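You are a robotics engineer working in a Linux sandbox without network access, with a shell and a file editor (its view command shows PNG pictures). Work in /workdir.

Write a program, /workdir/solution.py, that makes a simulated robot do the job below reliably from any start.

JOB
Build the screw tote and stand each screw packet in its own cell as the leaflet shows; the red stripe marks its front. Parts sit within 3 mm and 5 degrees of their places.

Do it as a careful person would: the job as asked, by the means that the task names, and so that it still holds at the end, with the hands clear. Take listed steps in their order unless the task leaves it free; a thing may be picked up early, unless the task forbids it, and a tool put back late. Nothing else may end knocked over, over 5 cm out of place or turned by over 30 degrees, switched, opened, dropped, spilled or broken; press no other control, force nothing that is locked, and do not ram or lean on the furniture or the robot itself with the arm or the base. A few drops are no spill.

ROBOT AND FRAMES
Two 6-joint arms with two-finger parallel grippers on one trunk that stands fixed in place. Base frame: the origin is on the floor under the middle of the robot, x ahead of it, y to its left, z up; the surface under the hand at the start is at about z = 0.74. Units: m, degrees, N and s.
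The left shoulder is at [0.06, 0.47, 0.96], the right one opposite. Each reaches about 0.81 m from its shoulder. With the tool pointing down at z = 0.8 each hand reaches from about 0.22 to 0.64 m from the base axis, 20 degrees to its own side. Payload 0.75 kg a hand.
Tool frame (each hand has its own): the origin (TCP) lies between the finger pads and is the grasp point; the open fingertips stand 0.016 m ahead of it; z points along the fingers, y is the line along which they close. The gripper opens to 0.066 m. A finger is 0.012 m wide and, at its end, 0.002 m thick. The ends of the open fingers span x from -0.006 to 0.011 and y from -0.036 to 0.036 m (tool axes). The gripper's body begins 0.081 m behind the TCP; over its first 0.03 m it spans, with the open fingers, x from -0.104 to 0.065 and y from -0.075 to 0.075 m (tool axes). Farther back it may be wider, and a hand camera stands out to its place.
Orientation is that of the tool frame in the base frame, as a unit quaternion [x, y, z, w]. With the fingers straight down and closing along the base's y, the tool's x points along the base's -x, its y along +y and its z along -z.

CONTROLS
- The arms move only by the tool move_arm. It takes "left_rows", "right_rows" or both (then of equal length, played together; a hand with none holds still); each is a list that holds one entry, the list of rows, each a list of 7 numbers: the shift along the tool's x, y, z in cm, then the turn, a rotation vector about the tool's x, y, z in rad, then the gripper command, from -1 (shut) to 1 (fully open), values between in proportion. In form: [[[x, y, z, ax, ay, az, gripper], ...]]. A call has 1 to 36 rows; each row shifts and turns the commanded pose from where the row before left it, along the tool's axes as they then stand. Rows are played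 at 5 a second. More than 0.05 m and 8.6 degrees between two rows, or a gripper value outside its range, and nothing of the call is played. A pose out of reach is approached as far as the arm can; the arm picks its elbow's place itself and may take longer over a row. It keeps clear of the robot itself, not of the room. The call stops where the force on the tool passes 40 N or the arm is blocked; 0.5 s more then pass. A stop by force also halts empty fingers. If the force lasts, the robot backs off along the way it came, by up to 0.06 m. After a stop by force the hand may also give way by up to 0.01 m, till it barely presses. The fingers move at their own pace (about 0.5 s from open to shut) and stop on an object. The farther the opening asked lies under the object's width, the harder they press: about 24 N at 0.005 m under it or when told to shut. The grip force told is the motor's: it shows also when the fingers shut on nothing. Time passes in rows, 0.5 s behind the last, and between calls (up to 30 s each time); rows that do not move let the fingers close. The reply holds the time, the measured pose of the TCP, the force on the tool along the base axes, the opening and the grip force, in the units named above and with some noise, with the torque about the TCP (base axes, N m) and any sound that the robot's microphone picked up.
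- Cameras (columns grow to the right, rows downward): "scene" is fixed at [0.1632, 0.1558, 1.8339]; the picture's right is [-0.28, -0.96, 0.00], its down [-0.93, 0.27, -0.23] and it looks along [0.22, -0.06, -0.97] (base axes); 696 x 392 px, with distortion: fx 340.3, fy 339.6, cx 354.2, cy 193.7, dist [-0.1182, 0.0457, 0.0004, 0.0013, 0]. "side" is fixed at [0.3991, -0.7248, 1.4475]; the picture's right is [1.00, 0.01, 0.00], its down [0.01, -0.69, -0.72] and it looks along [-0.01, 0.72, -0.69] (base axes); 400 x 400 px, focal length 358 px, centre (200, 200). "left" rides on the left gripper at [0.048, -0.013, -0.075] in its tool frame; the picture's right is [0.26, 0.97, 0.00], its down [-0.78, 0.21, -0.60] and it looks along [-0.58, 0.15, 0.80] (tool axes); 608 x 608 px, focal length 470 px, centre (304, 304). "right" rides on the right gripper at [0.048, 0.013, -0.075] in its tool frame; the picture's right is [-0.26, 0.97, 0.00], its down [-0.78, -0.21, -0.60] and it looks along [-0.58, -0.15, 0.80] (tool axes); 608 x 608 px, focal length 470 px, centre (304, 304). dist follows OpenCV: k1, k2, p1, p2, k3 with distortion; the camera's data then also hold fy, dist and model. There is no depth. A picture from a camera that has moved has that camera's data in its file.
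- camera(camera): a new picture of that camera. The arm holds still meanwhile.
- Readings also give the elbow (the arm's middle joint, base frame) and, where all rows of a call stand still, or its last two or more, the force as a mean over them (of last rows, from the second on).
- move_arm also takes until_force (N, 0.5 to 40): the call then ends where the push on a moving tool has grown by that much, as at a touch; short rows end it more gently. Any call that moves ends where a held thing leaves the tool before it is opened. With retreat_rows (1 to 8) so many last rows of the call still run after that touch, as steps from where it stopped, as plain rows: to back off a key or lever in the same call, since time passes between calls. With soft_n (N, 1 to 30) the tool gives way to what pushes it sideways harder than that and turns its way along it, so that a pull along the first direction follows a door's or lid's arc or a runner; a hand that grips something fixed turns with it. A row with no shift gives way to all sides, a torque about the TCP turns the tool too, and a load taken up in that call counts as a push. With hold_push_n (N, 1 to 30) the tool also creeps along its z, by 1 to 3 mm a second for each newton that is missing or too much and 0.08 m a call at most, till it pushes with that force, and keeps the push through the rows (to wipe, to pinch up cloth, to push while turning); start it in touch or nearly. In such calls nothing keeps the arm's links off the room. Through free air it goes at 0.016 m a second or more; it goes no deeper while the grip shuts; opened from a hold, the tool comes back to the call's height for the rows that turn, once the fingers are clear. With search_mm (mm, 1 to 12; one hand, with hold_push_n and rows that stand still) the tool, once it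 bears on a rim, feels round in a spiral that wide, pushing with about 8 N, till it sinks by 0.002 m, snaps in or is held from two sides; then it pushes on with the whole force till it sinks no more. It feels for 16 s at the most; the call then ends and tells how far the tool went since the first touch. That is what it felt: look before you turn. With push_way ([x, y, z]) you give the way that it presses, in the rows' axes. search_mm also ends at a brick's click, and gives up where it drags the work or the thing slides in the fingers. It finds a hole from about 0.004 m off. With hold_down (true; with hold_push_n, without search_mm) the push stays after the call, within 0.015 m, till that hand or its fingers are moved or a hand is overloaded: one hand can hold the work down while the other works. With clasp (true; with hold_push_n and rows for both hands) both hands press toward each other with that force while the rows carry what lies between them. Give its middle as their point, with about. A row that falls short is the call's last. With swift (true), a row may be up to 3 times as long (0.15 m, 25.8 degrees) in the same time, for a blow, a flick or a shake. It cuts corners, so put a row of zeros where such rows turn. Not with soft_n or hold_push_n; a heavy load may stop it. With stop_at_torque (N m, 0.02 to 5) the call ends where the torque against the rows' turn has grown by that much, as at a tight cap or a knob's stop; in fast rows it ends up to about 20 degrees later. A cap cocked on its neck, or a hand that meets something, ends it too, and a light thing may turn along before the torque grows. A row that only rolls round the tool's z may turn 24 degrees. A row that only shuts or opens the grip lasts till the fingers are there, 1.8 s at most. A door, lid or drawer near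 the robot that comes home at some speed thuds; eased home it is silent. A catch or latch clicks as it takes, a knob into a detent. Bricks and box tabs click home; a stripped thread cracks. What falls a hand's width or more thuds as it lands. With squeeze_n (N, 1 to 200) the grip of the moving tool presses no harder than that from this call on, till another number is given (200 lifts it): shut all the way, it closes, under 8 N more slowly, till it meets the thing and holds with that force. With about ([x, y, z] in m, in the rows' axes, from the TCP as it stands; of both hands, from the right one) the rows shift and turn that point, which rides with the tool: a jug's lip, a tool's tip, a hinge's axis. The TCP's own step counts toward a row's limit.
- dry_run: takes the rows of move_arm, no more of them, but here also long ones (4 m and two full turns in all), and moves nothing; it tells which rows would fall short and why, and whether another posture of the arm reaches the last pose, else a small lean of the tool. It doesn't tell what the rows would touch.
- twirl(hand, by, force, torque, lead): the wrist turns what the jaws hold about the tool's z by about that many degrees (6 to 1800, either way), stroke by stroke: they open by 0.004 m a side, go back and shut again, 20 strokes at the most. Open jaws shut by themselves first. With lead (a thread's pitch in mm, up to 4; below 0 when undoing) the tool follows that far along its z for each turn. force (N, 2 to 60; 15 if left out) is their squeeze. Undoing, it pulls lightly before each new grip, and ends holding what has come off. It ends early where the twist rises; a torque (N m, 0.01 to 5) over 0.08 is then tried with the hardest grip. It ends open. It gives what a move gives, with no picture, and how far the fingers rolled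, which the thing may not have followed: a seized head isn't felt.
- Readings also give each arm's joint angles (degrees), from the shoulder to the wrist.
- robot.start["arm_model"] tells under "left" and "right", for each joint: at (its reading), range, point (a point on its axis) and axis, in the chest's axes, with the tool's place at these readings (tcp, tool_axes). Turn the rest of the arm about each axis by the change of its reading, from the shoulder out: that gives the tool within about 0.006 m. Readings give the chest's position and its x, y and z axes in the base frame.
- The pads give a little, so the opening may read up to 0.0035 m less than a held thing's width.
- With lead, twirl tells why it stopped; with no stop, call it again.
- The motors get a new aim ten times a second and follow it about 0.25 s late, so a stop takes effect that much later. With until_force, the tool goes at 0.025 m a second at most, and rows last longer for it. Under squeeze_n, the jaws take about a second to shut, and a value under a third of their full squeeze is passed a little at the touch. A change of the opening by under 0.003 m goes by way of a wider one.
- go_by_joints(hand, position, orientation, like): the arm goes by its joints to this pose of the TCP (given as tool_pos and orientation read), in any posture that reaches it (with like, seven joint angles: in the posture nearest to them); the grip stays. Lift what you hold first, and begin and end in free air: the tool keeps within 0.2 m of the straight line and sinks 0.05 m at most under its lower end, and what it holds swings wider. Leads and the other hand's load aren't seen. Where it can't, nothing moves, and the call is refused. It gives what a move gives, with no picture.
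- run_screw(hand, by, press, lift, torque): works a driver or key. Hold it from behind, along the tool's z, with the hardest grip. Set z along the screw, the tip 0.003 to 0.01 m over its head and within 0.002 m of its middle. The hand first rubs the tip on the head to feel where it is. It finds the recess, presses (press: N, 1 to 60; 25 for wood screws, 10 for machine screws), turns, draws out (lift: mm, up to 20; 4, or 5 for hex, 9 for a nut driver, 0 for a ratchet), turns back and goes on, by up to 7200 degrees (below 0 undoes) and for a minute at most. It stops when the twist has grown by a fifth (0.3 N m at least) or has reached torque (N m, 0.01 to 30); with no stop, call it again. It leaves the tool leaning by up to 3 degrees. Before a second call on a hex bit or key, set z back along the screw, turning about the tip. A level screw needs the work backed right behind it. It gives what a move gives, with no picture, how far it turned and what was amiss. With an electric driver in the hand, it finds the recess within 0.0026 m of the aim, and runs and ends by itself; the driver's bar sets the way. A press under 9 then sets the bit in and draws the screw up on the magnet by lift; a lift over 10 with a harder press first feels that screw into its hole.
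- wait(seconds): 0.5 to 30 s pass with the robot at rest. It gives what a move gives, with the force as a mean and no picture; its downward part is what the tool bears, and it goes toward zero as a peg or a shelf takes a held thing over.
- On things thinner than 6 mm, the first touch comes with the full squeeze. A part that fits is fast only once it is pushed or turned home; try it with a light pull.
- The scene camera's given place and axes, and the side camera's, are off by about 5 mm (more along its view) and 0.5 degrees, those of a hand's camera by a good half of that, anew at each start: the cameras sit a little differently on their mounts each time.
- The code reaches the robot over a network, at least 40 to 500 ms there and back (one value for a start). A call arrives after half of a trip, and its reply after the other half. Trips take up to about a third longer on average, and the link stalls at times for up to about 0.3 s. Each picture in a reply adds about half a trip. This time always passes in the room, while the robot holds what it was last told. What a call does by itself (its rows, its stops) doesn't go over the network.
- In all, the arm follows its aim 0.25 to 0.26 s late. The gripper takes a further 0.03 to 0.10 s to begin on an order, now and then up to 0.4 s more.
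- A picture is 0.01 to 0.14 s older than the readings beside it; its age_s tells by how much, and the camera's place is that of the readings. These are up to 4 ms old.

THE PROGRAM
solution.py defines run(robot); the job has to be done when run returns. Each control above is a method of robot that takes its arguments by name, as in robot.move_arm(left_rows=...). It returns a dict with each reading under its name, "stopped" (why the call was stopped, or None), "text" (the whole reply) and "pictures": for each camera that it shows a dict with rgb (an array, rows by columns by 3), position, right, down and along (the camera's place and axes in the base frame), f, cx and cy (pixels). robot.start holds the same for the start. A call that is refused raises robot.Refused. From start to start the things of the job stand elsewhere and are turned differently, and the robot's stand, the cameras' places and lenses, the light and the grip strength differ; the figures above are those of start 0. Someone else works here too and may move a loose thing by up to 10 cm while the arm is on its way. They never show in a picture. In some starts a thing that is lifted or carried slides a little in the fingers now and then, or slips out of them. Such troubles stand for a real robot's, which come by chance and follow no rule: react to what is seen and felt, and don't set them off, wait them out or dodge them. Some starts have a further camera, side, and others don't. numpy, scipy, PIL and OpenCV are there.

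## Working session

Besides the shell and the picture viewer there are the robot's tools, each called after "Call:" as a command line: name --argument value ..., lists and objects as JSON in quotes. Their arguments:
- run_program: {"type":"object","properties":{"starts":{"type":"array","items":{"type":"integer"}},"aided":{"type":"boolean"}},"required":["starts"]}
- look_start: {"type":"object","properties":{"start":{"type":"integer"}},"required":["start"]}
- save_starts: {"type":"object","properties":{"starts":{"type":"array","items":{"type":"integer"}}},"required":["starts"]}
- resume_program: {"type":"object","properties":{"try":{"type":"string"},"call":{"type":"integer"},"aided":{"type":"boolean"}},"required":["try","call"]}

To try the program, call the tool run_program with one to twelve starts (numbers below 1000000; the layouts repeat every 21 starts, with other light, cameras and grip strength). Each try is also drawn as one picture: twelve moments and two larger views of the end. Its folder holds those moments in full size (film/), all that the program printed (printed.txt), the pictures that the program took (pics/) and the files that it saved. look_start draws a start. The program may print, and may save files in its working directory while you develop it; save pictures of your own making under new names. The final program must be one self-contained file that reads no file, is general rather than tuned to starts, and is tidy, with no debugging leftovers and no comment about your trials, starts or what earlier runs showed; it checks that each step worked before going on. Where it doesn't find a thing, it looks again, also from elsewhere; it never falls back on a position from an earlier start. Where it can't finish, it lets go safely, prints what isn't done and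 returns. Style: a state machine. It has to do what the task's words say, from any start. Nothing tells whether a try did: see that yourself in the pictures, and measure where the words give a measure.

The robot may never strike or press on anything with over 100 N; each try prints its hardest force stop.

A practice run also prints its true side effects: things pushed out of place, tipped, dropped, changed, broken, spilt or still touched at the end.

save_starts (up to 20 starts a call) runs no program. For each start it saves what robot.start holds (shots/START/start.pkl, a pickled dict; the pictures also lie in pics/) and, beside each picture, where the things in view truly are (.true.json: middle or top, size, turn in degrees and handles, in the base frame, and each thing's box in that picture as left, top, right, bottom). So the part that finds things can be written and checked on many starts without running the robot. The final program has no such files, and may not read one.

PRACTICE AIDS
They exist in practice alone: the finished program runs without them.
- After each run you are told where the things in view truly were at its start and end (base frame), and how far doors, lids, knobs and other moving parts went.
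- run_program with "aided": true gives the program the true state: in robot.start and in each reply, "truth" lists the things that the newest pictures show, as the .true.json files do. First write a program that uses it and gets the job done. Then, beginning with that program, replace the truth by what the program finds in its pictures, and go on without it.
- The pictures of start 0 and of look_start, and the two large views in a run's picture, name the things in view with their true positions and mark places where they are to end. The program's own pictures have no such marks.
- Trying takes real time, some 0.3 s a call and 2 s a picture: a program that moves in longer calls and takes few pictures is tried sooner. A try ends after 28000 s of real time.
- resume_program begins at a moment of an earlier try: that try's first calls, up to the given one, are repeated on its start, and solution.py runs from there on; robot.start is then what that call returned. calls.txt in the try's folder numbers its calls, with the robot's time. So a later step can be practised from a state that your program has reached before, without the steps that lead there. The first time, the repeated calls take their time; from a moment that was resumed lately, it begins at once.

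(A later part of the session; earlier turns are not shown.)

```bash
cd /workdir; cat src/i_job.py
```

```text
# ---------------------------------------------------------------------------------------------
# The job
# ---------------------------------------------------------------------------------------------

MOST_SETBACKS, MOST_ROUNDS = 10, 30     # without headway


class Seat:
    """A place on the tote's floor, the step that fills it and the height from which it guides its part."""

    def __init__(self, step, shape, place, degrees, entry):
        self.step, self.shape, self.entry = step, shape, entry * MM
        self.local = shift(np.array(place) * MM) @ about(2, degrees * DEG)
        self.thing = None
        self.mended = 0

    def misfit(self):
        """How far the part is off its place, as a share of what the job allows."""
        middle = shift(self.shape.middle)
        error = offset(self.local @ middle, self.thing.local @ middle)
        return max(norm(error[:3]) / (3 * MM), norm(error[3:]) / (5 * DEG))


def frame_seats():
    seats = [Seat(2, POST, (x * POST_X, y * POST_Y, 0), 90 * i, TENON)
             for i, (x, y) in enumerate(((-1, -1), (1, -1), (1, 1), (-1, 1)))]
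    for side in (-1, 1):
        seats += [Seat(3, DIVIDER, (side * SLOT_X, 0, -SLOT_DEPTH), 90, SLOT_DEPTH),
                  Seat(4, SHORT_WALL, (side * POST_X, 0, 0), 90, POST_TOP),
                  Seat(4, LONG_WALL, (0, side * POST_Y, 0), 0, POST_TOP),
                  Seat(6, RAIL, (side * POST_X, 0, POST_TOP), 90, PEG_TOP - POST_TOP)]
    return seats + [Seat(5, HANDLE, (0, 0, 0), 0, 44)]


def read_plan(view):
    """The cell (column, row) of each colour in the leaflet's view from above, or None.
    Row -1 is next to the red stripe."""
    def patches(colour):
        mask = cv2.morphologyEx(view.tint(colour).astype(np.uint8), cv2.MORPH_OPEN, np.ones((4, 4), np.uint8))
        _, _, stats, middles = cv2.connectedComponentsWithStats(mask)
        return sorted((p for p in zip(stats[1:, 4], middles[1:]) if 60 < p[0] < 6000), key=lambda p: -p[0])[:6]

    cells, known, options = grid((-1, 0, 1), (-1, 1), [1]), ('red', 'green', 'blue', 'purple'), []
    for four in itertools.product(*map(patches, known)):
        areas, middles = np.array([p[0] for p in four]), np.array([p[1] for p in four])
        if areas.max() > 2 * areas.min() or np.ptp(middles, axis=0).max() > 5 * math.sqrt(areas.mean()):
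            continue
        for order in map(list, itertools.permutations(range(6), 4)):
            lattice = np.linalg.lstsq(cells[order], middles, None)[0]
            error = np.abs(cells[order] @ lattice - middles).max() / math.sqrt(areas.mean())
            stripe = view.tint('red')[view.index(grid((-.5, 0, .5), np.linspace(-3, -2.3, 8), [1]) @ lattice)]
            if error < .12 and .6 < -np.linalg.det(lattice[:2]) / areas.mean() < 1.5 and stripe.reshape(3, 8).any(1).all():
                rest = sorted(set(range(6)) - set(order), key=lambda i: view.hue[view.index(cells[i] @ lattice)])
                orange, yellow = (view.hue[view.index(cells[i] @ lattice)] for i in rest)
                if view.shows(cells @ lattice).all() and 10 < orange < 35 < yellow < 70:
                    options.append((error, dict(zip(known + ('orange', 'yellow'), cells[order + rest, :2].tolist()))))
    return min(options, key=lambda option: option[0])[1] if options else None


class Job:
    """The state machine. Each state is a method that returns the next one."""

    def __init__(self, robot):
        self.room = Room(robot)
        self.hands = Hands(self.room)
        self.planner = self.hands.planner
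        self.seats = frame_seats()
        self.holder_home = self.sites = None
        self.thing = self.move = self.goals = None
        self.calibrated = self.plan_read = self.stock_taken = self.floor_near = self.unverified = self.abandoned = False
        self.setbacks = self.rounds = 0     # since the last headway
        self.state = self.survey

    def run(self):
        while self.state:
            try:
                self.state = self.state()
            except (Trouble, self.room.robot.Refused) as trouble:
                print(f'Setback: {trouble}.')
                self.state = self.after_setback()

    def after_setback(self):
        self.setbacks += 1
        self.planner.whim = .5 * (self.setbacks - 1)
        if self.setbacks > MOST_SETBACKS:
            if self.abandoned:
                return self.finish
            self.abandoned = True
            self.headway()
        return self.recover

    def headway(self):
        self.setbacks = self.rounds = self.planner.whim = 0

    @property
    def due(self):
        """The open seats of the leaflet's first unfinished step."""
        open_seats = [seat for seat in self.seats if not seat.thing]
        return [seat for seat in open_seats if seat.step == min(seat.step for seat in open_seats)]

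    def decide(self):
        room = self.room
        self.rounds += 1
        if self.rounds > MOST_ROUNDS:
            raise Trouble('the work makes no headway')
        if self.unverified and room.floor.found and not self.abandoned:
            return self.verify
        if self.abandoned or not self.due:
            return self.tidy
        if not self.calibrated:
            return self.calibrate if room.floor.found else self.survey
        if not self.plan_read:
            return self.read_leaflet
        if not self.stock_taken:
            return self.take_stock
        if not room.floor.found:
            return self.search
        return self.choose if self.floor_near else self.make_room

    def survey(self):
        room = self.room
        for arm in room.arms:
            self.hands.park(arm, wide=True)
        view = room.overview()
        if not room.leaflet:
            room.map_table(view)
        for thing in room.things:
            if not thing.found and not thing.parent and room.discover(view, thing) and thing in (room.floor, room.rack):
                room.follow(view, room.family(thing))
        if not (room.floor.found or self.calibrated):
            raise Trouble('the floor of the tote is not in view')
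        return self.decide

    def calibrate(self):
        for arm in self.room.arms:
            self.hands.park(arm.other)
            self.hands.calibrate(arm)
        self.calibrated = True
        return self.decide

    def read_leaflet(self):
        shape, pose = self.room.leaflet
        points = carry(pose, grid(shape.boxes[0, 1, 0] * np.array([.25, .45, .65]), [-.004], (.04, .08)))
        seen = []

        def dislike(sight, _):
            return 4 * (1 - sight @ rotate(pose, unit(Y - .6 * Z))) + sum(2 * np.exp(8 * (sight @ old - 1)) for old in seen)

        for _ in range(5):
            view = self.hands.look_at(self.room.arms, points, .27, dislike)
            seen.append(unit(points.mean(0) - view.frame.pose[:3, 3]))
            self.room.track(view)
            plan = read_plan(view)
            if plan:
                self.seats += [Seat(7, PACKETS[colour], (column * CELL_X, row * CELL_Y, 0), 0, 62)
                               for colour, (column, row) in plan.items()]
                self.plan_read = True
                return self.decide
        raise Trouble('the plan on the leaflet cannot be read')

    def take_stock(self):
        """Makes sure of every thing from close by, before the hands go down among them."""
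        room = self.room
        unseen = [thing for thing in room.present if not thing.checked]
        if unseen:
            self.hands.inspect(max(unseen, key=lambda thing: thing.middle[1]))
            return self.decide
        self.stock_taken = True
        self.headway()
        return self.decide if room.present == room.things else self.search

    def search(self):
        """Looks for what is missing: from overhead, then with the hands' cameras all over the table."""
        room = self.room
        missing = [thing for thing in room.things if not thing.found and not thing.parent]
        spots = [thing.middle * [1, 1, 0] + TABLE_Z * Z for thing in missing if thing.astray]
        spots += list(grid(room.table[0, 0] + np.array([.12, .33]), room.table[:, 1].mean() + np.linspace(-.5, .5, 5), [TABLE_Z]))
        self.survey()
        for spot in spots:
            for thing in missing:
                if thing.found:
                    with contextlib.suppress(Missing):
                        self.hands.inspect(thing)
            if all(thing.found for thing in missing):
                return self.decide
            view = self.hands.look_at(room.arms, spot + grid((-.08, 0, .08), (-.08, 0, .08), [.02]), .3,
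                                      lambda sight, _: 4 * (1 + sight[:, 2]))
            room.track(view)
            for thing in missing:
                if not thing.found:
                    room.discover(view, thing)
        raise Trouble('not found: ' + ', '.join(thing.name for thing in missing if not thing.checked))

    def awkwardness(self, site):
        """How hard it is for the arms to fill the seats of a floor at this site."""
        total = 0
        for seat in self.seats:
            shape, board = seat.shape, seat.shape in BOARDS
            twins = [site @ twin.local for twin in self.seats if twin.shape is shape and twin is not seat and board]
            sources = twins + [thing.pose for thing in self.room.things if thing.shape is shape]
            costs = self.planner.ease(shape, np.array(sources))
            costs[:len(twins)] += 3
            costs += self.planner.ease(shape, site @ seat.local @ shape.symmetries).min(0)
            total += min(costs.min(), 20 if board else 4)
            if shape.kind == 'packet':      # beside the handle, only a hand that points straight down has room
                span = min(norm((site @ seat.local)[:2, 3] - arm.shoulder[:2]) for arm in self.room.arms)
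                total += 500 * max(span - .575, 0)
        return total

    def floor_way(self):
        """The stops on the floor's way to a site between the arms, and the poses that it sweeps."""
        room, start = self.room, self.room.floor.pose
        rack = Solids.of(room.family(room.rack))
        if self.sites is None:
            places = grid([max(.338, room.table[0, 0] + .078)], np.arange(-.12, .121, .01), [start[2, 3]])
            self.sites = sorted(shift(places) @ about(2, math.copysign(math.pi / 2, heading(start))),
                                key=lambda site: self.awkwardness(site) + 40 * abs(site[1, 3]))
        for site in self.sites:
            for stops in ([site], [shift((start - site)[0, 3] * .8 * X) @ site, site]):
                swept = np.concatenate([a @ motion(np.linspace(0, 1, 9)[1:, None] * offset(a, b))
                                        for a, b in itertools.pairwise([start, *stops])])
                gaps = [rack.distance(carry(pose, FLOOR.edges[:, 0])).min() for pose in (start, *swept)]
                if gaps[-1] > .03 and min(gaps) > min(gaps[0] - .003, .02):
                    return stops, swept
        raise Trouble('there is no site for the tote between the arms')

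    def make_room(self):
        """Sets aside what stands between the floor and the site, where both hands reach every seat."""
        room = self.room
        if self.holder_home is None and room.holder.found:
            self.holder_home = room.holder.pose
        self.hands.inspect(room.floor)
        room.review()
        stops, swept = self.floor_way()
        reserved = [(FLOOR, pose) for pose in swept]
        way, site = Solids(reserved[2:]), Solids(reserved[-1:])
        for thing in room.small[::-1] + [room.holder]:
            points = carry(thing.pose, thing.shape.edges[:, 0]) * [1, 1, 0] + TABLE_Z * Z
            in_holder = thing.shape is POST and Solids.of([room.holder]).distance(points).min() <= 0
            if thing.found and (in_holder or way.distance(points).min() < .015 or site.distance(points).min() < .03):
                self.hands.inspect(thing)
                goals, costs = self.planner.places(thing, [level(thing.pose)], reserved, lambda spots: (
                    norm(spots - thing.middle, axis=1) + 10 * (.12 - site.distance(spots, .12)) +
                    10 * self.planner.remoteness(spots)), 30)
                self.thing, self.move, self.goals = thing, self.planner.carry(thing, goals, costs, reserved=reserved), None
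                return self.pick
        self.hands.drag_floor(stops)
        self.floor_near = norm(offset(stops[-1], room.floor.pose)[:3]) < .015
        if self.floor_near:
            self.headway()
        return self.decide

    def choose(self):
        """Picks the next part in the leaflet's order and plans its move."""
        room = self.room
        due = self.due
        room.review()
        loose = [thing for thing in room.present if not thing.seat and any(seat.shape is thing.shape for seat in due)]
        if len(loose) < len(due) and not (loose and self.setbacks > 2):
            return self.search
        thing = self.thing if self.thing in loose else min(loose, key=lambda t: norm(t.middle - room.floor.middle))
        self.hands.inspect(room.floor)
        self.hands.inspect(thing)
        self.goals = [seat for seat in due if seat.shape is thing.shape]
        goals = np.concatenate([room.floor.pose @ seat.local @ thing.shape.symmetries for seat in self.goals])
        options = [(thing, False)]
        if thing.shape in BOARDS:       # rather than stand a board on its edge, pass one on from the seat beside
            options[:0] = [(board, True) for board in [thing] + [b for b in room.boards if b.seat and b.shape is thing.shape]]
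        for self.thing, direct in options:
            with contextlib.suppress(Trouble):
                self.move = self.planner.carry(self.thing, goals, rise=self.goals[0].entry + .015, direct=direct)
                return self.pick
        raise Trouble(f'no way is found to seat the {thing.name}')

    def pick(self):
        self.hands.pick(self.thing, self.move)
        if self.thing.seat:
            self.thing.seat.thing = self.thing.seat = None
        return self.insert if self.goals and self.move.final else self.set_down

    def set_down(self):
        self.hands.lift(self.move.arm)
        self.hands.put(self.move)
        return self.decide

    def regrip(self):
        self.hands.lift(self.move.arm)
        self.hands.regrip(self.move)
        return self.insert

    def insert(self):
        floor, thing, move = self.room.floor, self.thing, self.move
        target = carry(inverse(floor.pose) @ move.target, thing.shape.middle)
        seat = min(self.goals, key=lambda seat: norm(seat.local[:2, 3] - target[:2]))
        place = floor.pose @ seat.local
        symmetry = inverse(thing.shape.nearest(place, move.target)) @ place
        thing.relabel(symmetry)
        self.move = move._replace(grasp=inverse(symmetry) @ move.grasp, target=place)
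        Insertion(self.hands, self.move, seat).run()
        self.unverified = all(other.step != seat.step for other in self.due)
        self.headway()
        return self.decide

    def verify(self):
        """Looks the tote over after each of the leaflet's steps, and mends what is off its place."""
        room = self.room
        self.hands.inspect(room.floor)
        views = self.hands.look_over_tote()
        for seat in self.seats:
            if seat.thing and not room.audit(views, seat.thing):
                room.lose(seat.thing)
                seat.thing.seat = seat.thing = None
        for seat in sorted(self.seats, key=lambda seat: seat.step):
            if seat.thing and seat.mended < 3 and seat.misfit() > (.65 if seat.shape.kind == 'packet' else .85) + .1 * seat.mended:
                seat.mended += 1
                self.thing, self.goals = seat.thing, [seat]
                with contextlib.suppress(Trouble):
                    self.move = self.planner.carry(seat.thing, (room.floor.pose @ seat.local)[None], rise=.005, direct=True)
                    return self.pick
        self.unverified = False
        return self.decide

    def recover(self):
        """Empties the hands after a setback and takes them clear."""
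        room = self.room
        for arm in room.arms:
            if arm.other.held and self.planner.apart(arm, arm.joints) < .06:
                self.hands.park(arm)
        for arm in room.arms:
            thing = arm.held
            if thing and arm.width < .5 * self.move.width:
                room.lose(thing)
                arm.held = None
            elif thing is room.floor:
                self.hands.let_go(arm, opening(FLOOR, self.move.width))
                room.rest(thing)
                thing.checked = False
            elif thing and thing.shape in BOARDS and self.move.final and self.setbacks % 3:
                return self.regrip      # a board that is let go on its edge may fall flat
            elif thing:
                self.unverified = len(room.family(room.floor)) > 1
                self.move = self.planner.aside(self.move)
                return self.set_down
            if self.planner.gap(arm, arm.joints, arm.width, room.solids()) < .012:
                arm.set_grip(max(arm.grip, min(arm.width + .008, OPEN)))
                self.hands.back_off(arm)
        return self.decide

    def tidy(self):
        """Puts the posts' holder back where it stood, and first pushes the tote off that place."""
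        room, holder, home = self.room, self.room.holder, self.holder_home
        if home is None:
            return self.finish
        if not (holder.found and room.floor.found):
            return self.search
        self.hands.inspect(holder)
        if np.all(np.abs(offset(home, holder.pose)) < spread(28, 15)):
            return self.finish
        self.hands.inspect(room.floor)
        shifts = grid((-.018, 0, .018), (-.018, 0, .018), [0])
        goals, tote = shift(shifts) @ home, room.family(room.floor)
        outlines = carry(goals, HOLDER.edges[:, 0])

        def gaps(solids, way=0):
            return solids.distance(outlines - way).min(1)

        free = (gaps(room.solids([holder, *tote])) > .004) & (room.inside_table(outlines).min(1) > 0)
        if (free & (gaps(Solids.of(tote)) > .018)).any():
            free &= gaps(Solids.of(tote)) > .018
            self.thing, self.goals = holder, None
            self.move = self.planner.carry(holder, goals[free], 50 * norm(shifts[free], axis=1))
            return self.pick
        others, rim = room.solids(tote), carry(room.floor.pose, FLOOR.edges[:, 0])
        pushes = sorted(grid(np.arange(.02, .3, .01), np.arange(-30, 31, 10) * DEG), key=lambda p: p[0] + .2 * abs(p[1]))
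        for (behind, ahead), (length, angle) in itertools.product(((.04, .03), (.025, .015), (.02, .003)), pushes):
            way = length * rotate(about(2, angle), X)
            if ((free & (gaps(Solids.of(tote[:1]), way) > behind)).any() and
                    min(others.distance(rim + share * way).min() for share in (.25, .5, .75, 1)) > ahead):
                self.hands.push_tote(way / math.ceil(length / .11))
                return self.decide
        raise Trouble('there is no room to put the holder back')

    def finish(self):
        """Lets go, takes the hands clear and tells what is not done."""
        for arm in self.room.arms:
            with contextlib.suppress(Trouble, self.room.robot.Refused):
                if arm.held:
                    self.hands.lower_and_let_go(arm)
                self.hands.park(arm)
        undone = [seat.shape.name for seat in self.seats if not seat.thing or seat.misfit() > 1.2] + ['packets'] * (not self.plan_read)
        if self.holder_home is not None and norm(offset(self.holder_home, self.room.holder.pose)[:3]) > .045:
            undone.append('holder of the posts')
        print('Not done, not in place: ' + ', '.join(undone) if undone else 'The tote is built and filled.')
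        return None


def run(robot):
    Job(robot).run()
```

```bash
cd /workdir; cat src/h_skills.py
```

```text
# ---------------------------------------------------------------------------------------------
# Skills
# ---------------------------------------------------------------------------------------------

# How far a part's leading edge lies from its middle (mm; below zero for a hole), and its tilt (degrees).
LEADS = {'post': (7, 7, 6), 'rail': (0, -4.6, 8), 'handle': (103, 0, 2.5), 'packet': (0, 0, 0)}
# The way in: height over the rim and shift away from it (mm), and share of the tilt.
WAY_IN = ((3, 2.2, 1), (-3, 2.2, 1), (-6, -4, 1), (-8, 0, 0))
HANDLE_WAY_IN = ((3, 3, 1), (-4, 3, 1), (-6, -2.5, 1), (-9, -2, 0))


class Hands:
    def __init__(self, room):
        self.room, self.planner = room, Planner(room)

    def reach(self, arm, joints):
        """Takes the arm to these joint angles if there is a free path."""
        path = self.planner.route(arm, joints) if self.planner.apart(arm, joints) > .045 else None
        if path is None and not arm.other.held and self.park(arm.other):
            path = self.planner.route(arm, joints)
        if path is not None:
            arm.follow(path, free=False)
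            arm.sync()
        return path is not None

    def travel(self, arm, pose):
        if not self.reach(arm, arm.solve(pose)):
            raise Trouble(f'the {arm.side} arm finds no free path')

    def park(self, arm, wide=False):
        """Takes the arm out of the way; says whether it had to move."""
        place, way = ([.2, .67, 1.05], 55) if wide else ([.27, .55, 1.0], 0)
        joints = arm.solve(shift(np.multiply(place, [1, arm.outward, 1])) @ about(2, way * DEG * arm.outward) @ DOWN)
        if arm.joints[0] * arm.outward > joints[0] * arm.outward - 3 * DEG and arm.tool.pose[2, 3] > .98:
            return False
        path = self.planner.route(arm, joints)
        if path is not None:
            arm.follow(path, free=False)
        return path is not None

    def aim(self, arms, points, distance, dislike, solids=None):
        """Points the camera of the better placed of the arms at the points."""
        barred = []

        def rate(sight, poses):
            near = sum(np.exp(-norm(poses[:, :3, 3] - place, axis=1) / .08) for place in barred)
            return dislike(sight, poses) + 8 * near

        for _ in range(4):
            options = [(*self.planner.viewpoint(arm, points, distance, rate, solids), arm) for arm in arms]
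            joints, _, arm = min(options, key=lambda option: option[1])
            if joints is None:
                break
            if self.reach(arm, joints):
                arm.set_grip(OPEN)
                return arm
            barred.append(arm.tool_at(joints)[:3, 3])
        raise Trouble('no hand finds a place to look from')

    def look_at(self, *aim):
        return self.room.look(self.aim(*aim))[0]

    def calibrate(self, arm):
        """Looks at the tote's floor in differing postures, which shows the arm's errors."""
        floor, seen, good = self.room.floor, [], 0

        def dislike(sight, poses):
            return sum(2.5 * np.exp(2 * (sight @ old_sight - 1)) + 2.5 * np.exp(poses[:, :3, 0] @ old_x - 1)
                       for old_sight, old_x in seen) + 4 * np.maximum(sight[:, 2] + (.6 if seen else .9), 0)

        while good < 4:
            view = self.look_at([arm], carry(floor.pose, FLOOR.edges[::8, 0]), .27, dislike)
            seen.append((unit(floor.middle - view.frame.pose[:3, 3]), arm.tool.pose[:3, 0]))
            if self.room.follow(view, [floor]).quality > GOOD_FIT:
                self.room.track(view, [floor])
                good += 1
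            elif len(seen) - good > 2:
                self.room.lose(floor)
                raise Missing(f'the {arm.side} camera does not find the floor of the tote')

    def inspect(self, thing):
        """Looks at a thing from close by until it is known how it stands."""
        room, seen = self.room, []

        def dislike(sight, _):
            across = np.abs(sight @ thing.pose[:3, :2]).min(1) * (thing.checked or thing.shape is not POST)
            return sum(2 * np.exp(3 * (sight @ old - 1)) for old in seen) + 12 * (sight[:, 2] + .75) ** 2 - 2 * across

        for _ in range(4):
            if thing.checked and thing.facing_known:
                return
            view = self.look_at(room.arms, carry(thing.pose, thing.shape.paint), .13 + thing.shape.size, dislike,
                                room.solids([thing]))
            seen.append(unit(thing.middle - view.frame.pose[:3, 3]))
            room.track(view, [thing])
            room.confirm(view, thing)
        if not thing.checked:
            room.lose(thing)
            raise Missing(f'the {thing.name} is not where it was seen')

    def look_over_tote(self):
        """Pictures of the tote from above and from two sides, each tied to its floor."""
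        room, floor, seen, views = self.room, self.room.floor, [], []
        points = carry(floor.pose, grid((-POST_X, 0, POST_X), (-POST_Y, POST_Y), [POST_TOP]) * MM)
        frame = [thing for thing in room.family(floor) if thing.shape.kind != 'packet']

        def dislike(sight, _):
            return sum(3 * np.exp(3 * (sight @ old - 1)) for old in seen) + 12 * (sight[:, 2] + (.75 if seen else 1.1)) ** 2

        while len(views) < len(room.stands):
            view = self.look_at(room.arms, points, .24, dislike, room.solids(room.family(floor)))
            seen.append(unit(points.mean(0) - view.frame.pose[:3, 3]))
            floor.loosen(spread((.5, .5, .1), (.1, .1, .3)))
            if room.follow(view, frame, NUDGED).quality > GOOD_FIT:
                stand = room.stands[len(views)]
                stand.reset(floor, inverse(floor.pose) @ view.frame.pose, spread(.1, .02))
                view.frame = stand
                views.append(view)
            elif len(seen) - len(views) > 2:
                floor.checked = False
                raise Trouble('the tote is not where it was seen')
        return views

    def pick(self, thing, move):
        room, arm = self.room, move.arm
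        planned = thing.pose
        ready = planned @ move.grasp @ move.cant @ shift(-STAND_OFF * Z)
        spread_to = next((width for width in (OPEN, .05, .035) if width > move.width and
                          self.planner.gap(arm, arm.solve(ready), width, room.solids()) > .006), opening(thing.shape, move.width))
        arm.set_grip(min(arm.grip, spread_to))
        self.travel(arm, ready)
        arm.set_grip(spread_to)
        view, = room.look(arm)
        room.track(view, [thing])
        if not room.confirm(view, thing) or np.any(np.abs(offset(planned, thing.pose)) > spread(6, 8)):
            raise Trouble(f'the {thing.name} has moved')
        goal = thing.pose @ move.grasp @ move.cant
        arm.set_grip(opening(thing.shape, move.width))
        arm.settle(goal @ shift(-STAND_OFF * Z), 2.5 * MM)
        for back, within in ((.022, 2 * MM), (0, .8 * MM)):
            arm.glide(goal @ shift(-back * Z), step=.006)
            arm.settle(goal @ shift(-back * Z), within)
        if norm(offset(arm.tool.pose, goal)[:3]) > 4 * MM:
            raise Trouble(f'the fingers do not get around the {thing.name}')
        self.grip(thing, move)

    @staticmethod
    def grip(thing, move):
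        arm = move.arm
        arm.set_grip(0)
        if not -4 * MM < arm.width - move.width < 2 * MM + .07 * move.width:
            raise Trouble(f'the fingers have not got the {thing.name}')
        arm.held, pinch = thing, arm.tool.pose @ shift(PINCH)
        thing.attach(arm.tool)
        thing.relabel(move.grasp @ move.cant @ inverse(move.grasp))
        thing.loosen(spread((.4, 1.5, .4), (2, .7, 2)), pinch)
        thing.pin(arm.tool, arm.tool.pose @ inverse(move.grasp), spread((50, .4, 50), (1.2, 50, 1)), pinch)
        thing.loosen(.5 * np.abs(offset(shift(PINCH), move.cant @ shift(PINCH))), pinch)

    def lift(self, arm):
        """Raises the held thing until it is clear of what it stood in."""
        poses = raised(arm.tool.pose, np.arange(.025, .1, .01))
        joints = arm.solve(poses)
        merit = np.minimum(self.planner.clearance(arm, joints, self.room.solids([arm.held])), .005)
        able = arm.leeway(joints) > -6 * DEG
        if able.any():
            arm.glide(poses[able][merit[able].argmax()], step=.006)

    def watch_load(self, arm, view):
        """Finds how the held thing lies in the fingers, where it may have slid."""
        pinch = arm.tool.pose @ shift(PINCH)
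        arm.held.loosen(spread((.3, .1, .3), (.4, .4, .2)), pinch)
        slacks = [(spread((2, .2, 2), (1, 4, .5)), pinch), (spread((5, .4, 5), (3, 12, 2)), pinch),
                  (spread((7, .4, 7), (2, 25, 2)), pinch)]
        return self.room.follow(view, [arm.held], slacks)

    def find_load(self, arm):
        """Has the other hand look at the held thing."""
        thing, seen = arm.held, []

        def dislike(sight, _):
            return sum(2 * np.exp(4 * (sight @ old - 1)) for old in seen) - 3 * np.abs(sight @ arm.tool.pose[:3, 1])

        for _ in range(2):
            view = self.look_at([arm.other], carry(thing.pose, thing.shape.paint), .14 + 1.2 * thing.shape.size, dislike,
                                self.room.solids([thing]))
            seen.append(unit(thing.middle - view.frame.pose[:3, 3]))
            if self.watch_load(arm, view).quality > GOOD_FIT:
                return

    def let_go(self, arm, width, parent=None):
        thing, arm.held = arm.held, None
        thing.attach(parent)
        arm.set_grip(width)
        self.back_off(arm)

    @staticmethod
    def back_off(arm):
        near, far = arm.tool.pose @ shift([-.015 * Z, -STAND_OFF * Z])
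        try:
            arm.follow([*arm.line(near, .005, arm.tool.pose), *arm.line(far, .015, near)])
        except Stopped:
            arm.set_grip(min(arm.grip + .004, OPEN))
            arm.glide(far, step=.006)

    def touch_down(self, move):
        """Brings the held thing down on the table."""
        arm, thing = move.arm, move.arm.held
        self.travel(arm, raised(move.target, .025) @ inverse(thing.local))
        view, = self.room.look(arm)
        self.room.track(view)
        if self.watch_load(arm, view).quality < GOOD_FIT:
            self.find_load(arm)
        goal = move.target @ inverse(thing.local)
        arm.glide(raised(goal, .005), step=.007)
        arm.glide(raised(goal, -.001), step=.002, free=False)

    def put(self, move):
        thing = move.arm.held
        self.touch_down(move)
        self.let_go(move.arm, opening(thing.shape, move.width))
        self.room.rest(thing)

    def regrip(self, move):
        """Stands the held board on the table and takes it anew, with the fingers too near for it to fall."""
        arm, thing = move.arm, move.arm.held
        self.touch_down(self.planner.aside(move))
        arm.held = None
        thing.attach(None)
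        arm.set_grip(move.width + 5 * MM)
        self.room.rest(thing)
        arm.glide(thing.pose @ move.grasp, step=.004)
        self.grip(thing, move._replace(cant=IDENTITY))
        self.lift(arm)

    def lower_and_let_go(self, arm):
        """Sets the held thing on whatever lies under it."""
        poses = raised(arm.tool.pose, -np.arange(0, .3, .003))
        touching = self.planner.clearance(arm, arm.solve(poses), self.room.solids([arm.held])) < .002
        arm.glide(poses[touching.argmax()], step=.006)
        self.let_go(arm, min(arm.width + .008, OPEN))

    def drag_floor(self, stops):
        """Slides the floor along the table, with a fingertip in each of its slots."""
        floor, planner = self.room.floor, self.planner
        poses, solids = np.array([floor.pose, *stops]), self.room.solids([floor])
        costs = sum(planner.crowding(FLOOR, pose, cost, solids, opening, 0)
                    for pose, cost in zip(poses, planner.ease(FLOOR, poses)))
        if not np.isfinite(costs.min()):
            half = offset(floor.pose, stops[0]) / 2
            if norm(half[:3]) < .02:
                raise Trouble('no hand can draw the floor of the tote near')
            return self.drag_floor([floor.pose @ motion(half)])
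        hold = grasps(FLOOR)
        side, index = divmod(costs.argmin(), len(hold.poses))
        arm = self.room.arms[side]
        self.pick(floor, Carry(arm, hold.poses[index], hold.widths[index], stops[-1], True, IDENTITY))
        for stop in stops:
            arm.glide(stop @ inverse(floor.local), step=.008, free=False)
        self.let_go(arm, opening(FLOOR, hold.widths[index]))
        return self.room.rest(floor)

    def push_tote(self, way):
        """Pushes the tote along the table, with both fingertips against the rim of its floor."""
        floor, solids = self.room.floor, self.room.solids()
        facing = floor.pose @ (IDENTITY if rotate(floor.pose, Y) @ way > 0 else HALF_TURN)
        across, ahead, _ = rotate(inverse(facing), way)
        contact = facing @ shift([-.085 * across / ahead, -.085, -.009]) @ about(2, math.pi / 2)
        options = []
        for arm, lean, roll in itertools.product(self.room.arms, np.arange(-10, 56, 5) * DEG, (0, math.pi)):
            tool = contact @ about(1, -lean) @ about(2, roll) @ DOWN @ shift(-FINGERTIP)
            poses = shift([-.012 * unit(way) + .03 * Z, -.012 * unit(way), way, way + .03 * unit(way)]) @ tool
            joints = arm.solve(poses)
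            if self.planner.gap(arm, joints[:2], OPEN, solids).min() > .002:
                options.append((min(arm.leeway(joints).min(), .2) - .2 * abs(lean - 35 * DEG), arm, poses))
        merit, arm, (above, ready, end, _) = max(options, key=lambda option: option[0], default=(-1, None, [None] * 4))
        if merit < -.1:
            raise Trouble('no hand can push the tote')
        self.park(arm.other)
        self.travel(arm, above)
        arm.set_grip(OPEN)
        arm.glide(ready)
        arm.settle(ready)
        try:
            arm.glide(end, step=.002, free=False)
            lag = np.clip((end - arm.tool.pose)[:3, 3] @ unit(way), 0, .03)
            arm.follow(arm.line(shift(lag * unit(way)) @ end, .002, end), free=False)
        finally:
            gone = max((arm.tool.pose - ready)[:3, 3] @ unit(way) - .012, 0)
            floor.reset(None, shift(gone * unit(way)) @ floor.pose, spread((10, 4, .1), (.1, .1, 6)))
            floor.checked = False
        start = arm.tool.pose
        arm.glide(shift(-.015 * unit(way) + .005 * Z) @ start, shift(-.04 * unit(way) + .05 * Z) @ start, free=False)


class Insertion:
    """Brings the held thing into its seat. The arms are less exact than the fits are tight, so the
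    part is tilted, dipped into the opening with one edge, slid against the rim and righted."""

    def __init__(self, hands, move, seat):
        self.hands, self.room, self.planner, self.floor = hands, hands.room, hands.planner, hands.room.floor
        self.arm, self.thing, self.width, self.seat = move.arm, move.arm.held, move.width, seat
        self.watchers = [self.arm]
        *lead, tilt = LEADS.get(seat.shape.kind, (0, 3, 8))
        self.lead, self.tilt = np.array(lead) * MM, tilt * DEG

    @property
    def place(self):
        return self.floor.pose @ self.seat.local

    @property
    def error(self):
        return offset(self.place, self.thing.pose)

    def tool_for(self, height, aside=(0, 0), way=(0, 0)):
        pivot = np.r_[-self.lead * way, self.seat.shape.corners[:, 2].min()]
        tilt = turn(self.tilt * np.cross(Z, np.sign(pivot)))
        return self.place @ shift(np.r_[aside, height] + pivot) @ tilt @ shift(-pivot) @ inverse(self.thing.local)

    def look(self, *arms):
        """Whether the floor and the held thing are both found."""
        floor = load = False
        for view in self.room.look(*arms):
            floor |= self.room.follow(view, self.room.family(self.floor), NUDGED).quality > GOOD_FIT
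            load |= self.hands.watch_load(self.arm, view).quality > GOOD_FIT
        return floor and load

    def call_watcher(self):
        arm, shape = self.arm, self.seat.shape
        points = shape.edges[:, 0]
        points = carry(raised(self.place, self.seat.entry + .003), points[points[:, 2] < points[:, 2].min() + .02][::3])
        arm.claims = arm.solve(np.array([self.tool_for(0), self.tool_for(self.seat.entry, way=self.ways()[0])]))
        try:
            self.hands.aim([arm.other], points, .12 + 1.2 * shape.size, solids=self.room.solids([self.thing]),
                           dislike=lambda sight, _: 8 * (sight[:, 2] + .6) ** 2 + 2 * (sight @ self.place[:3, 0]) ** 2)
        finally:
            arm.claims = []
        self.watchers = [arm.other, arm]

    def ways(self):
        """The directions in which the part can be tilted, the best first."""
        ways = np.unique(grid((-1, 1), (-1, 1)) * (self.lead != 0), axis=0)
        joints = self.arm.solve(np.array([self.tool_for(self.seat.entry - .003, way=way) for way in ways]))
        gaps = self.planner.gap(self.arm, joints, self.width, self.room.solids([self.thing]))
        merit = np.minimum(gaps / .005, 1) + np.minimum(self.arm.leeway(joints) / (15 * DEG), 1)
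        return ways[np.argsort(self.arm.tool_at(joints)[:, 2, 2] - merit)]

    def approach(self):
        arm = self.arm
        self.hands.travel(arm, self.tool_for(self.seat.entry + .018))
        self.thing.loosen(spread((1, 0, 1), (0, 1, 0)), arm.tool.pose @ shift(PINCH))
        if not self.look(arm) or self.thing.doubt(self.floor)[:2].max() > (.4 if self.tilt else .9) * MM:
            self.call_watcher()
            if not self.look(arm.other):
                raise Trouble(f'the {self.thing.name} is not seen over the tote')
        joints = arm.solve(self.tool_for(0))
        if arm.leeway(joints) < -5 * DEG or self.planner.gap(arm, joints, self.width, self.room.solids([self.thing])) < -.003:
            raise Trouble(f'the {self.thing.name} has slid too far in the fingers')

    def enter(self, way):
        arm, entry = self.arm, self.seat.entry
        above, *onward = (self.tool_for(entry + height * MM, aside * MM * way, tilt * way)
                          for height, aside, tilt in (HANDLE_WAY_IN if self.seat.shape is HANDLE else WAY_IN))
        arm.glide(raised(above, .003), step=.006)
        arm.settle(above)
        arm.glide(*onward, step=.0018, free=False)
        self.look(*self.watchers)
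        error = self.error
        return error[2] + abs(error[4]) * self.seat.shape.corners[:, 0].max() < entry - .003

    def lower(self):
        """Pushes the part down its guides, and pecks where it sticks."""
        stuck = False
        for _ in range(20):
            height, aside = self.error[2], RANDOM.normal(size=2) * .5 * MM * stuck
            goal = max(height - (.007 if stuck else .012), -.003)
            self.arm.glide(*[self.tool_for(height + .002, aside)] * stuck, self.tool_for(goal, aside), step=.003, free=False)
            stuck = bool(self.error[2] > goal + .003)
            if goal < -.002 and self.error[2] < 1.5 * MM:
                return True
        return False

    def finish(self):
        """Lowers the part and lets go if it sits right. One that has play is set down anew until it is centred."""
        arm, loose = self.arm, self.seat.shape.kind == 'packet'
        for within in (1.1, 1.1, 1.3, 1.5, 1.8, 2.2) if loose else (3,):
            if loose and self.error[2] < .003:
                arm.glide(raised(arm.tool.pose, .002), self.tool_for(.003), step=.002, free=False)
                arm.settle(self.tool_for(.003))
            if not self.lower():
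                break
            self.look(*self.watchers)
            error = np.abs(self.error)
            if norm(error[:2]) < within * MM and np.all(error < spread(1.6, (4, 1.5, 2.5)) + self.thing.doubt(self.floor)):
                self.seat.thing, self.thing.seat = self.thing, self.seat
                self.hands.let_go(arm, release(self.seat.shape, max(arm.width, self.width - .5 * MM)), self.floor)
                self.thing.reset(self.floor, self.seat.local, spread((.5, .5, .3), 1))
                return True
        return False

    def run(self):
        if norm(self.error[:2]) < .012 and self.error[2] < self.seat.entry and norm(self.error[3:]) < .3 and self.finish():
            return
        self.hands.lift(self.arm)
        self.approach()
        for attempt in range(6):
            ways = self.ways()
            if self.enter(ways[attempt // 2 % len(ways)]) and self.finish():
                return
            self.arm.glide(raised(self.arm.tool.pose, self.seat.entry + .008 - self.error[2]), step=.004, free=False)
            if len(self.watchers) == 1:
                self.call_watcher()
            self.look(*self.watchers)
        raise Trouble(f'the {self.thing.name} does not go in')
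```

```bash
cd /workdir; cat lg; cat st.py; cat src/y_log.py; ls runs/026_start100006 | wc -l; wc runs/026_start100006/log.txt; du -sh runs; df -h . | tail -1
```

```text
#!/bin/bash
# lg 023_start21 from to [regex]
awk -v a=$2 -v b=$3 '{n=substr($1,2)+0; if(n>=a&&n<=b)print}' /workdir/runs/$1/log.txt | grep -E "${4:-.}" | sed -E 's/ +/ /g; s/\[ /[/g; s/\. / /g; s/ real .*//' | cut -c1-${W:-150}
"""st.py RUN: per start, one token per move: name arm lean/elbow #looks"""
import sys,glob,re,pickle,numpy as np
for d in sorted(glob.glob(f'runs/{sys.argv[1]}*'),key=lambda d:int(d.split('start')[1])):
    M={m[1]:m for m in pickle.load(open(d+'/moves.pkl','rb'))};o=[];cur=None;last=''
    def close():
        global cur
        if cur:
            if cur[2]>int(sys.argv[2]): o.append(f'{cur[0]}/{cur[1]:.0f}#{cur[2]}@{cur[3]}')
            cur=None
    for l in open(d+'/log.txt'):
        n=int(l[1:].split()[0])
        if 'PLAN' in l: m=re.search(r'PLAN (.*) (left|right) .*lean (\d+) (\d+)',l);plan=m[1][:3]+m[2][0].upper()+m[4]
        if 'STATE' in l or 'TROUBLE' in l: close()
        if 'STATE insert' in l: cur=[plan,0,0,n]
        if cur and 'move' in l and n in M and M[n][7] and not cur[1]: cur[1]=np.degrees(M[n][3][2])
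        if cur and 'ERR' in l: cur[2]+=1
        if 'TROUBLE' in l or 'CRASH' in l:
            t=re.sub(r'\b(the|is|a) ','',l.split('] ',1)[1].replace('TROUBLE ','').split(' [')[0])[:60]
            o.append('!' if t==last and o[-1][-1] in '!>' else f'<{n} {t}>');last=t
        if 'END' in l: o.append(l.strip())
    print(d[14:]+':',' '.join(o).replace('! !','!!'))
import time as _t,traceback as _tb,os as _os
np.set_printoptions(linewidth=200,suppress=True,precision=2)
class DEV: mute=False;n=1;t=0;job=None;f=None;pic=0;moves=[];stop=None;truth=None;robot=None;views=[];t0=_t.time();resume=None;exp=None
def log(*a):
    if DEV.mute: return
    if DEV.f is None: DEV.f=open('log.txt','w')
    print(f'[{DEV.n} {DEV.t:.0f}]',*a,file=DEV.f,flush=True)
def six(v): return np.r_[v[:3]/MM,v[3:]/DEG].round(2)
def flush():
    for name,v,room,pic in DEV.views:
        cv2.imwrite(f'o{name}.jpg',draw(v,room.present),[1,88])
    DEV.views.clear()
class Proxy:
    def __init__(s,r): s.r=r;s.start=r.start;s.Refused=r.Refused
    def __getattr__(s,k):
        def f(**kw):
            if k!='camera': flush()
            r=getattr(s.r,k)(**kw);DEV.n+=1;DEV.t=r.get('time_s',DEV.t)
            if k=='camera': r['pictures'][kw['camera']].update(n=DEV.n,truth=r.get('truth'))
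            else:
                DEV.last=r;odd={a:b for a,b in r.items() if not a.startswith(('left_','right_','chest','text','time_s','pictures','truth')) and b and 'joints allow' not in a and a!='stops so far'}
                if odd: log('REPLY',odd,r['text'][:300].replace('\n',' | ') if r['stopped'] else '')
            return r
        return f
def wrap(cls,name):
    def deco(fn):
        old=getattr(cls,name);new=lambda s,*a,**k:fn(old,s,*a,**k);new.__name__=name;setattr(cls,name,new)
    return deco
@wrap(Room,'view')
def _(old,s,pic,frame):
    v=old(s,pic,frame);v.n=pic.get('n',0);DEV.views.append((f'{v.n:04d}',v,s,pic))
    s2=s.belief.cov;s.belief.cov=s2.astype(np.float32) if 0 else s2
    open(f'v{v.n:04d}.snap','wb').write(freeze((s,frame,{k:x for k,x in pic.items() if k!='rgb'}),DEV.robot));return v
@wrap(Room,'follow')
def _(old,s,v,th,*a):
    b=inverse(v.frame.pose)@th[0].pose;f=old(s,v,th,*a)
    log(f'    fit@{v.n} {th[0].name} n{f.count} q{f.quality:.2f} z{f.state@f.state:.0f}',six(offset(b,inverse(v.frame.pose)@th[0].pose)).round(1));return f
@wrap(Room,'sight')
def _(old,s,v,th,*a):
    r=old(s,v,th,*a);log(f'    sight@{v.n} {th.name} {r[1]:.2f}',r[0][:3,3]/MM);return r
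@wrap(Arm,'follow')
def _(old,s,path,*a,**k):
    q=s.joints;c,way=s.commands(path);r=old(s,path,*a,**k);DEV.moves.append((s.side,DEV.n,q,path[-1],c[-1],way,s.joints,s.held and s.held.name,len(path),path[-1]-(path[-2] if len(path)>1 else q)))
    log(f'      move {s.side} rows{len(path)} to',(s.tool.pose[:3,3]/MM).round(1),'err',((s.tool.pose-s.tool_at(path[-1]))[:3,3]/MM).round(1),'dq',(s.joints-path[-1])/DEG,'w',s.width);return r
@wrap(Planner,'carry')
def _(old,s,th,*a,**k):
    t=_t.process_time();m=old(s,th,*a,**k);ln=lambda p:round(math.degrees(math.acos(np.clip(-(p@m.grasp)[2,2],-1,1))))
    log(f'  PLAN {th.name} {m.arm.side} from',(th.middle/MM).round(),'to',(m.target[:3,3]/MM).round(),'lean',ln(th.pose),ln(m.target),'at',(carry(m.grasp,PINCH)/MM).round(),'w',m.width,'final',m.final,s.note,f'{_t.process_time()-t:.1f}s');return m
@wrap(Insertion,'look')
def _(old,s,*a):
    r=old(s,*a);log('  ERR',s.thing.name,r,six(s.error),'sd',six(s.thing.doubt(s.floor)));return r
@wrap(Room,'audit')
def _(old,s,views,th):
    DEV.mute=True;r=old(s,views,th);fs=[Fit(v,[th],s.present) for v in views];DEV.mute=False
    log('  AUDIT',th.name,r,f'{th.seat.misfit():.2f}',six(offset(th.seat.local,th.local)).round(1),[(f.count,round(float(f.quality),2)) for f in fs]);return r
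def _state(name):
    @wrap(Job,name)
    def _(old,s):
        log('STATE',name,s.thing and s.thing.name,f'real {_t.time()-DEV.t0:.0f} cpu {_t.process_time():.0f}');open(f's{DEV.n:04d}_{name}.snap','wb').write(freeze(s,DEV.robot))
        if name in('choose','tidy') and s.thing and s.thing.seat: log('  SEATED',s.thing.name,six(offset(s.thing.seat.local,s.thing.local)))
        if DEV.stop and DEV.stop(s,name): raise KeyboardInterrupt
        try: return old(s)
        except (Trouble,DEV.robot.Refused) as e: log('TROUBLE',e,[f.name for f in _tb.extract_tb(e.__traceback__) if f.name not in('_','<lambda>')]);raise
for _n in [k for k,v in vars(Job).items() if callable(v) and v.__code__.co_argcount==1 and k not in('run','floor_way','headway','decide','after_setback') and k[0]!='_']: _state(_n)
def run(robot):
    DEV.robot=robot=Proxy(robot)
    try:
        if DEV.resume:
            import base64;job=thaw(base64.b64decode(DEV.resume),robot)
        else: job=Job(robot)
        DEV.job=job
        DEV.exp(job) if DEV.exp else job.run()
    except KeyboardInterrupt: pass
    except Exception as e: log('CRASH',repr(e),[f'{f.name}:{f.line}' for f in _tb.extract_tb(e.__traceback__) if f.name not in('_','<lambda>','run')][-3:]);print('CRASH',repr(e))
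    flush();pickle.dump(DEV.moves,open('moves.pkl','wb'));log('END',f'real {_t.time()-DEV.t0:.0f}')
print=lambda *a,_p=print,**k:None if a[0].startswith('Setback') else _p(*a,**k)
6597
  14476  272048 1482135 runs/026_start100006/log.txt
9.9G	runs
/dev/vda        252G   12G   70G  15% /
```

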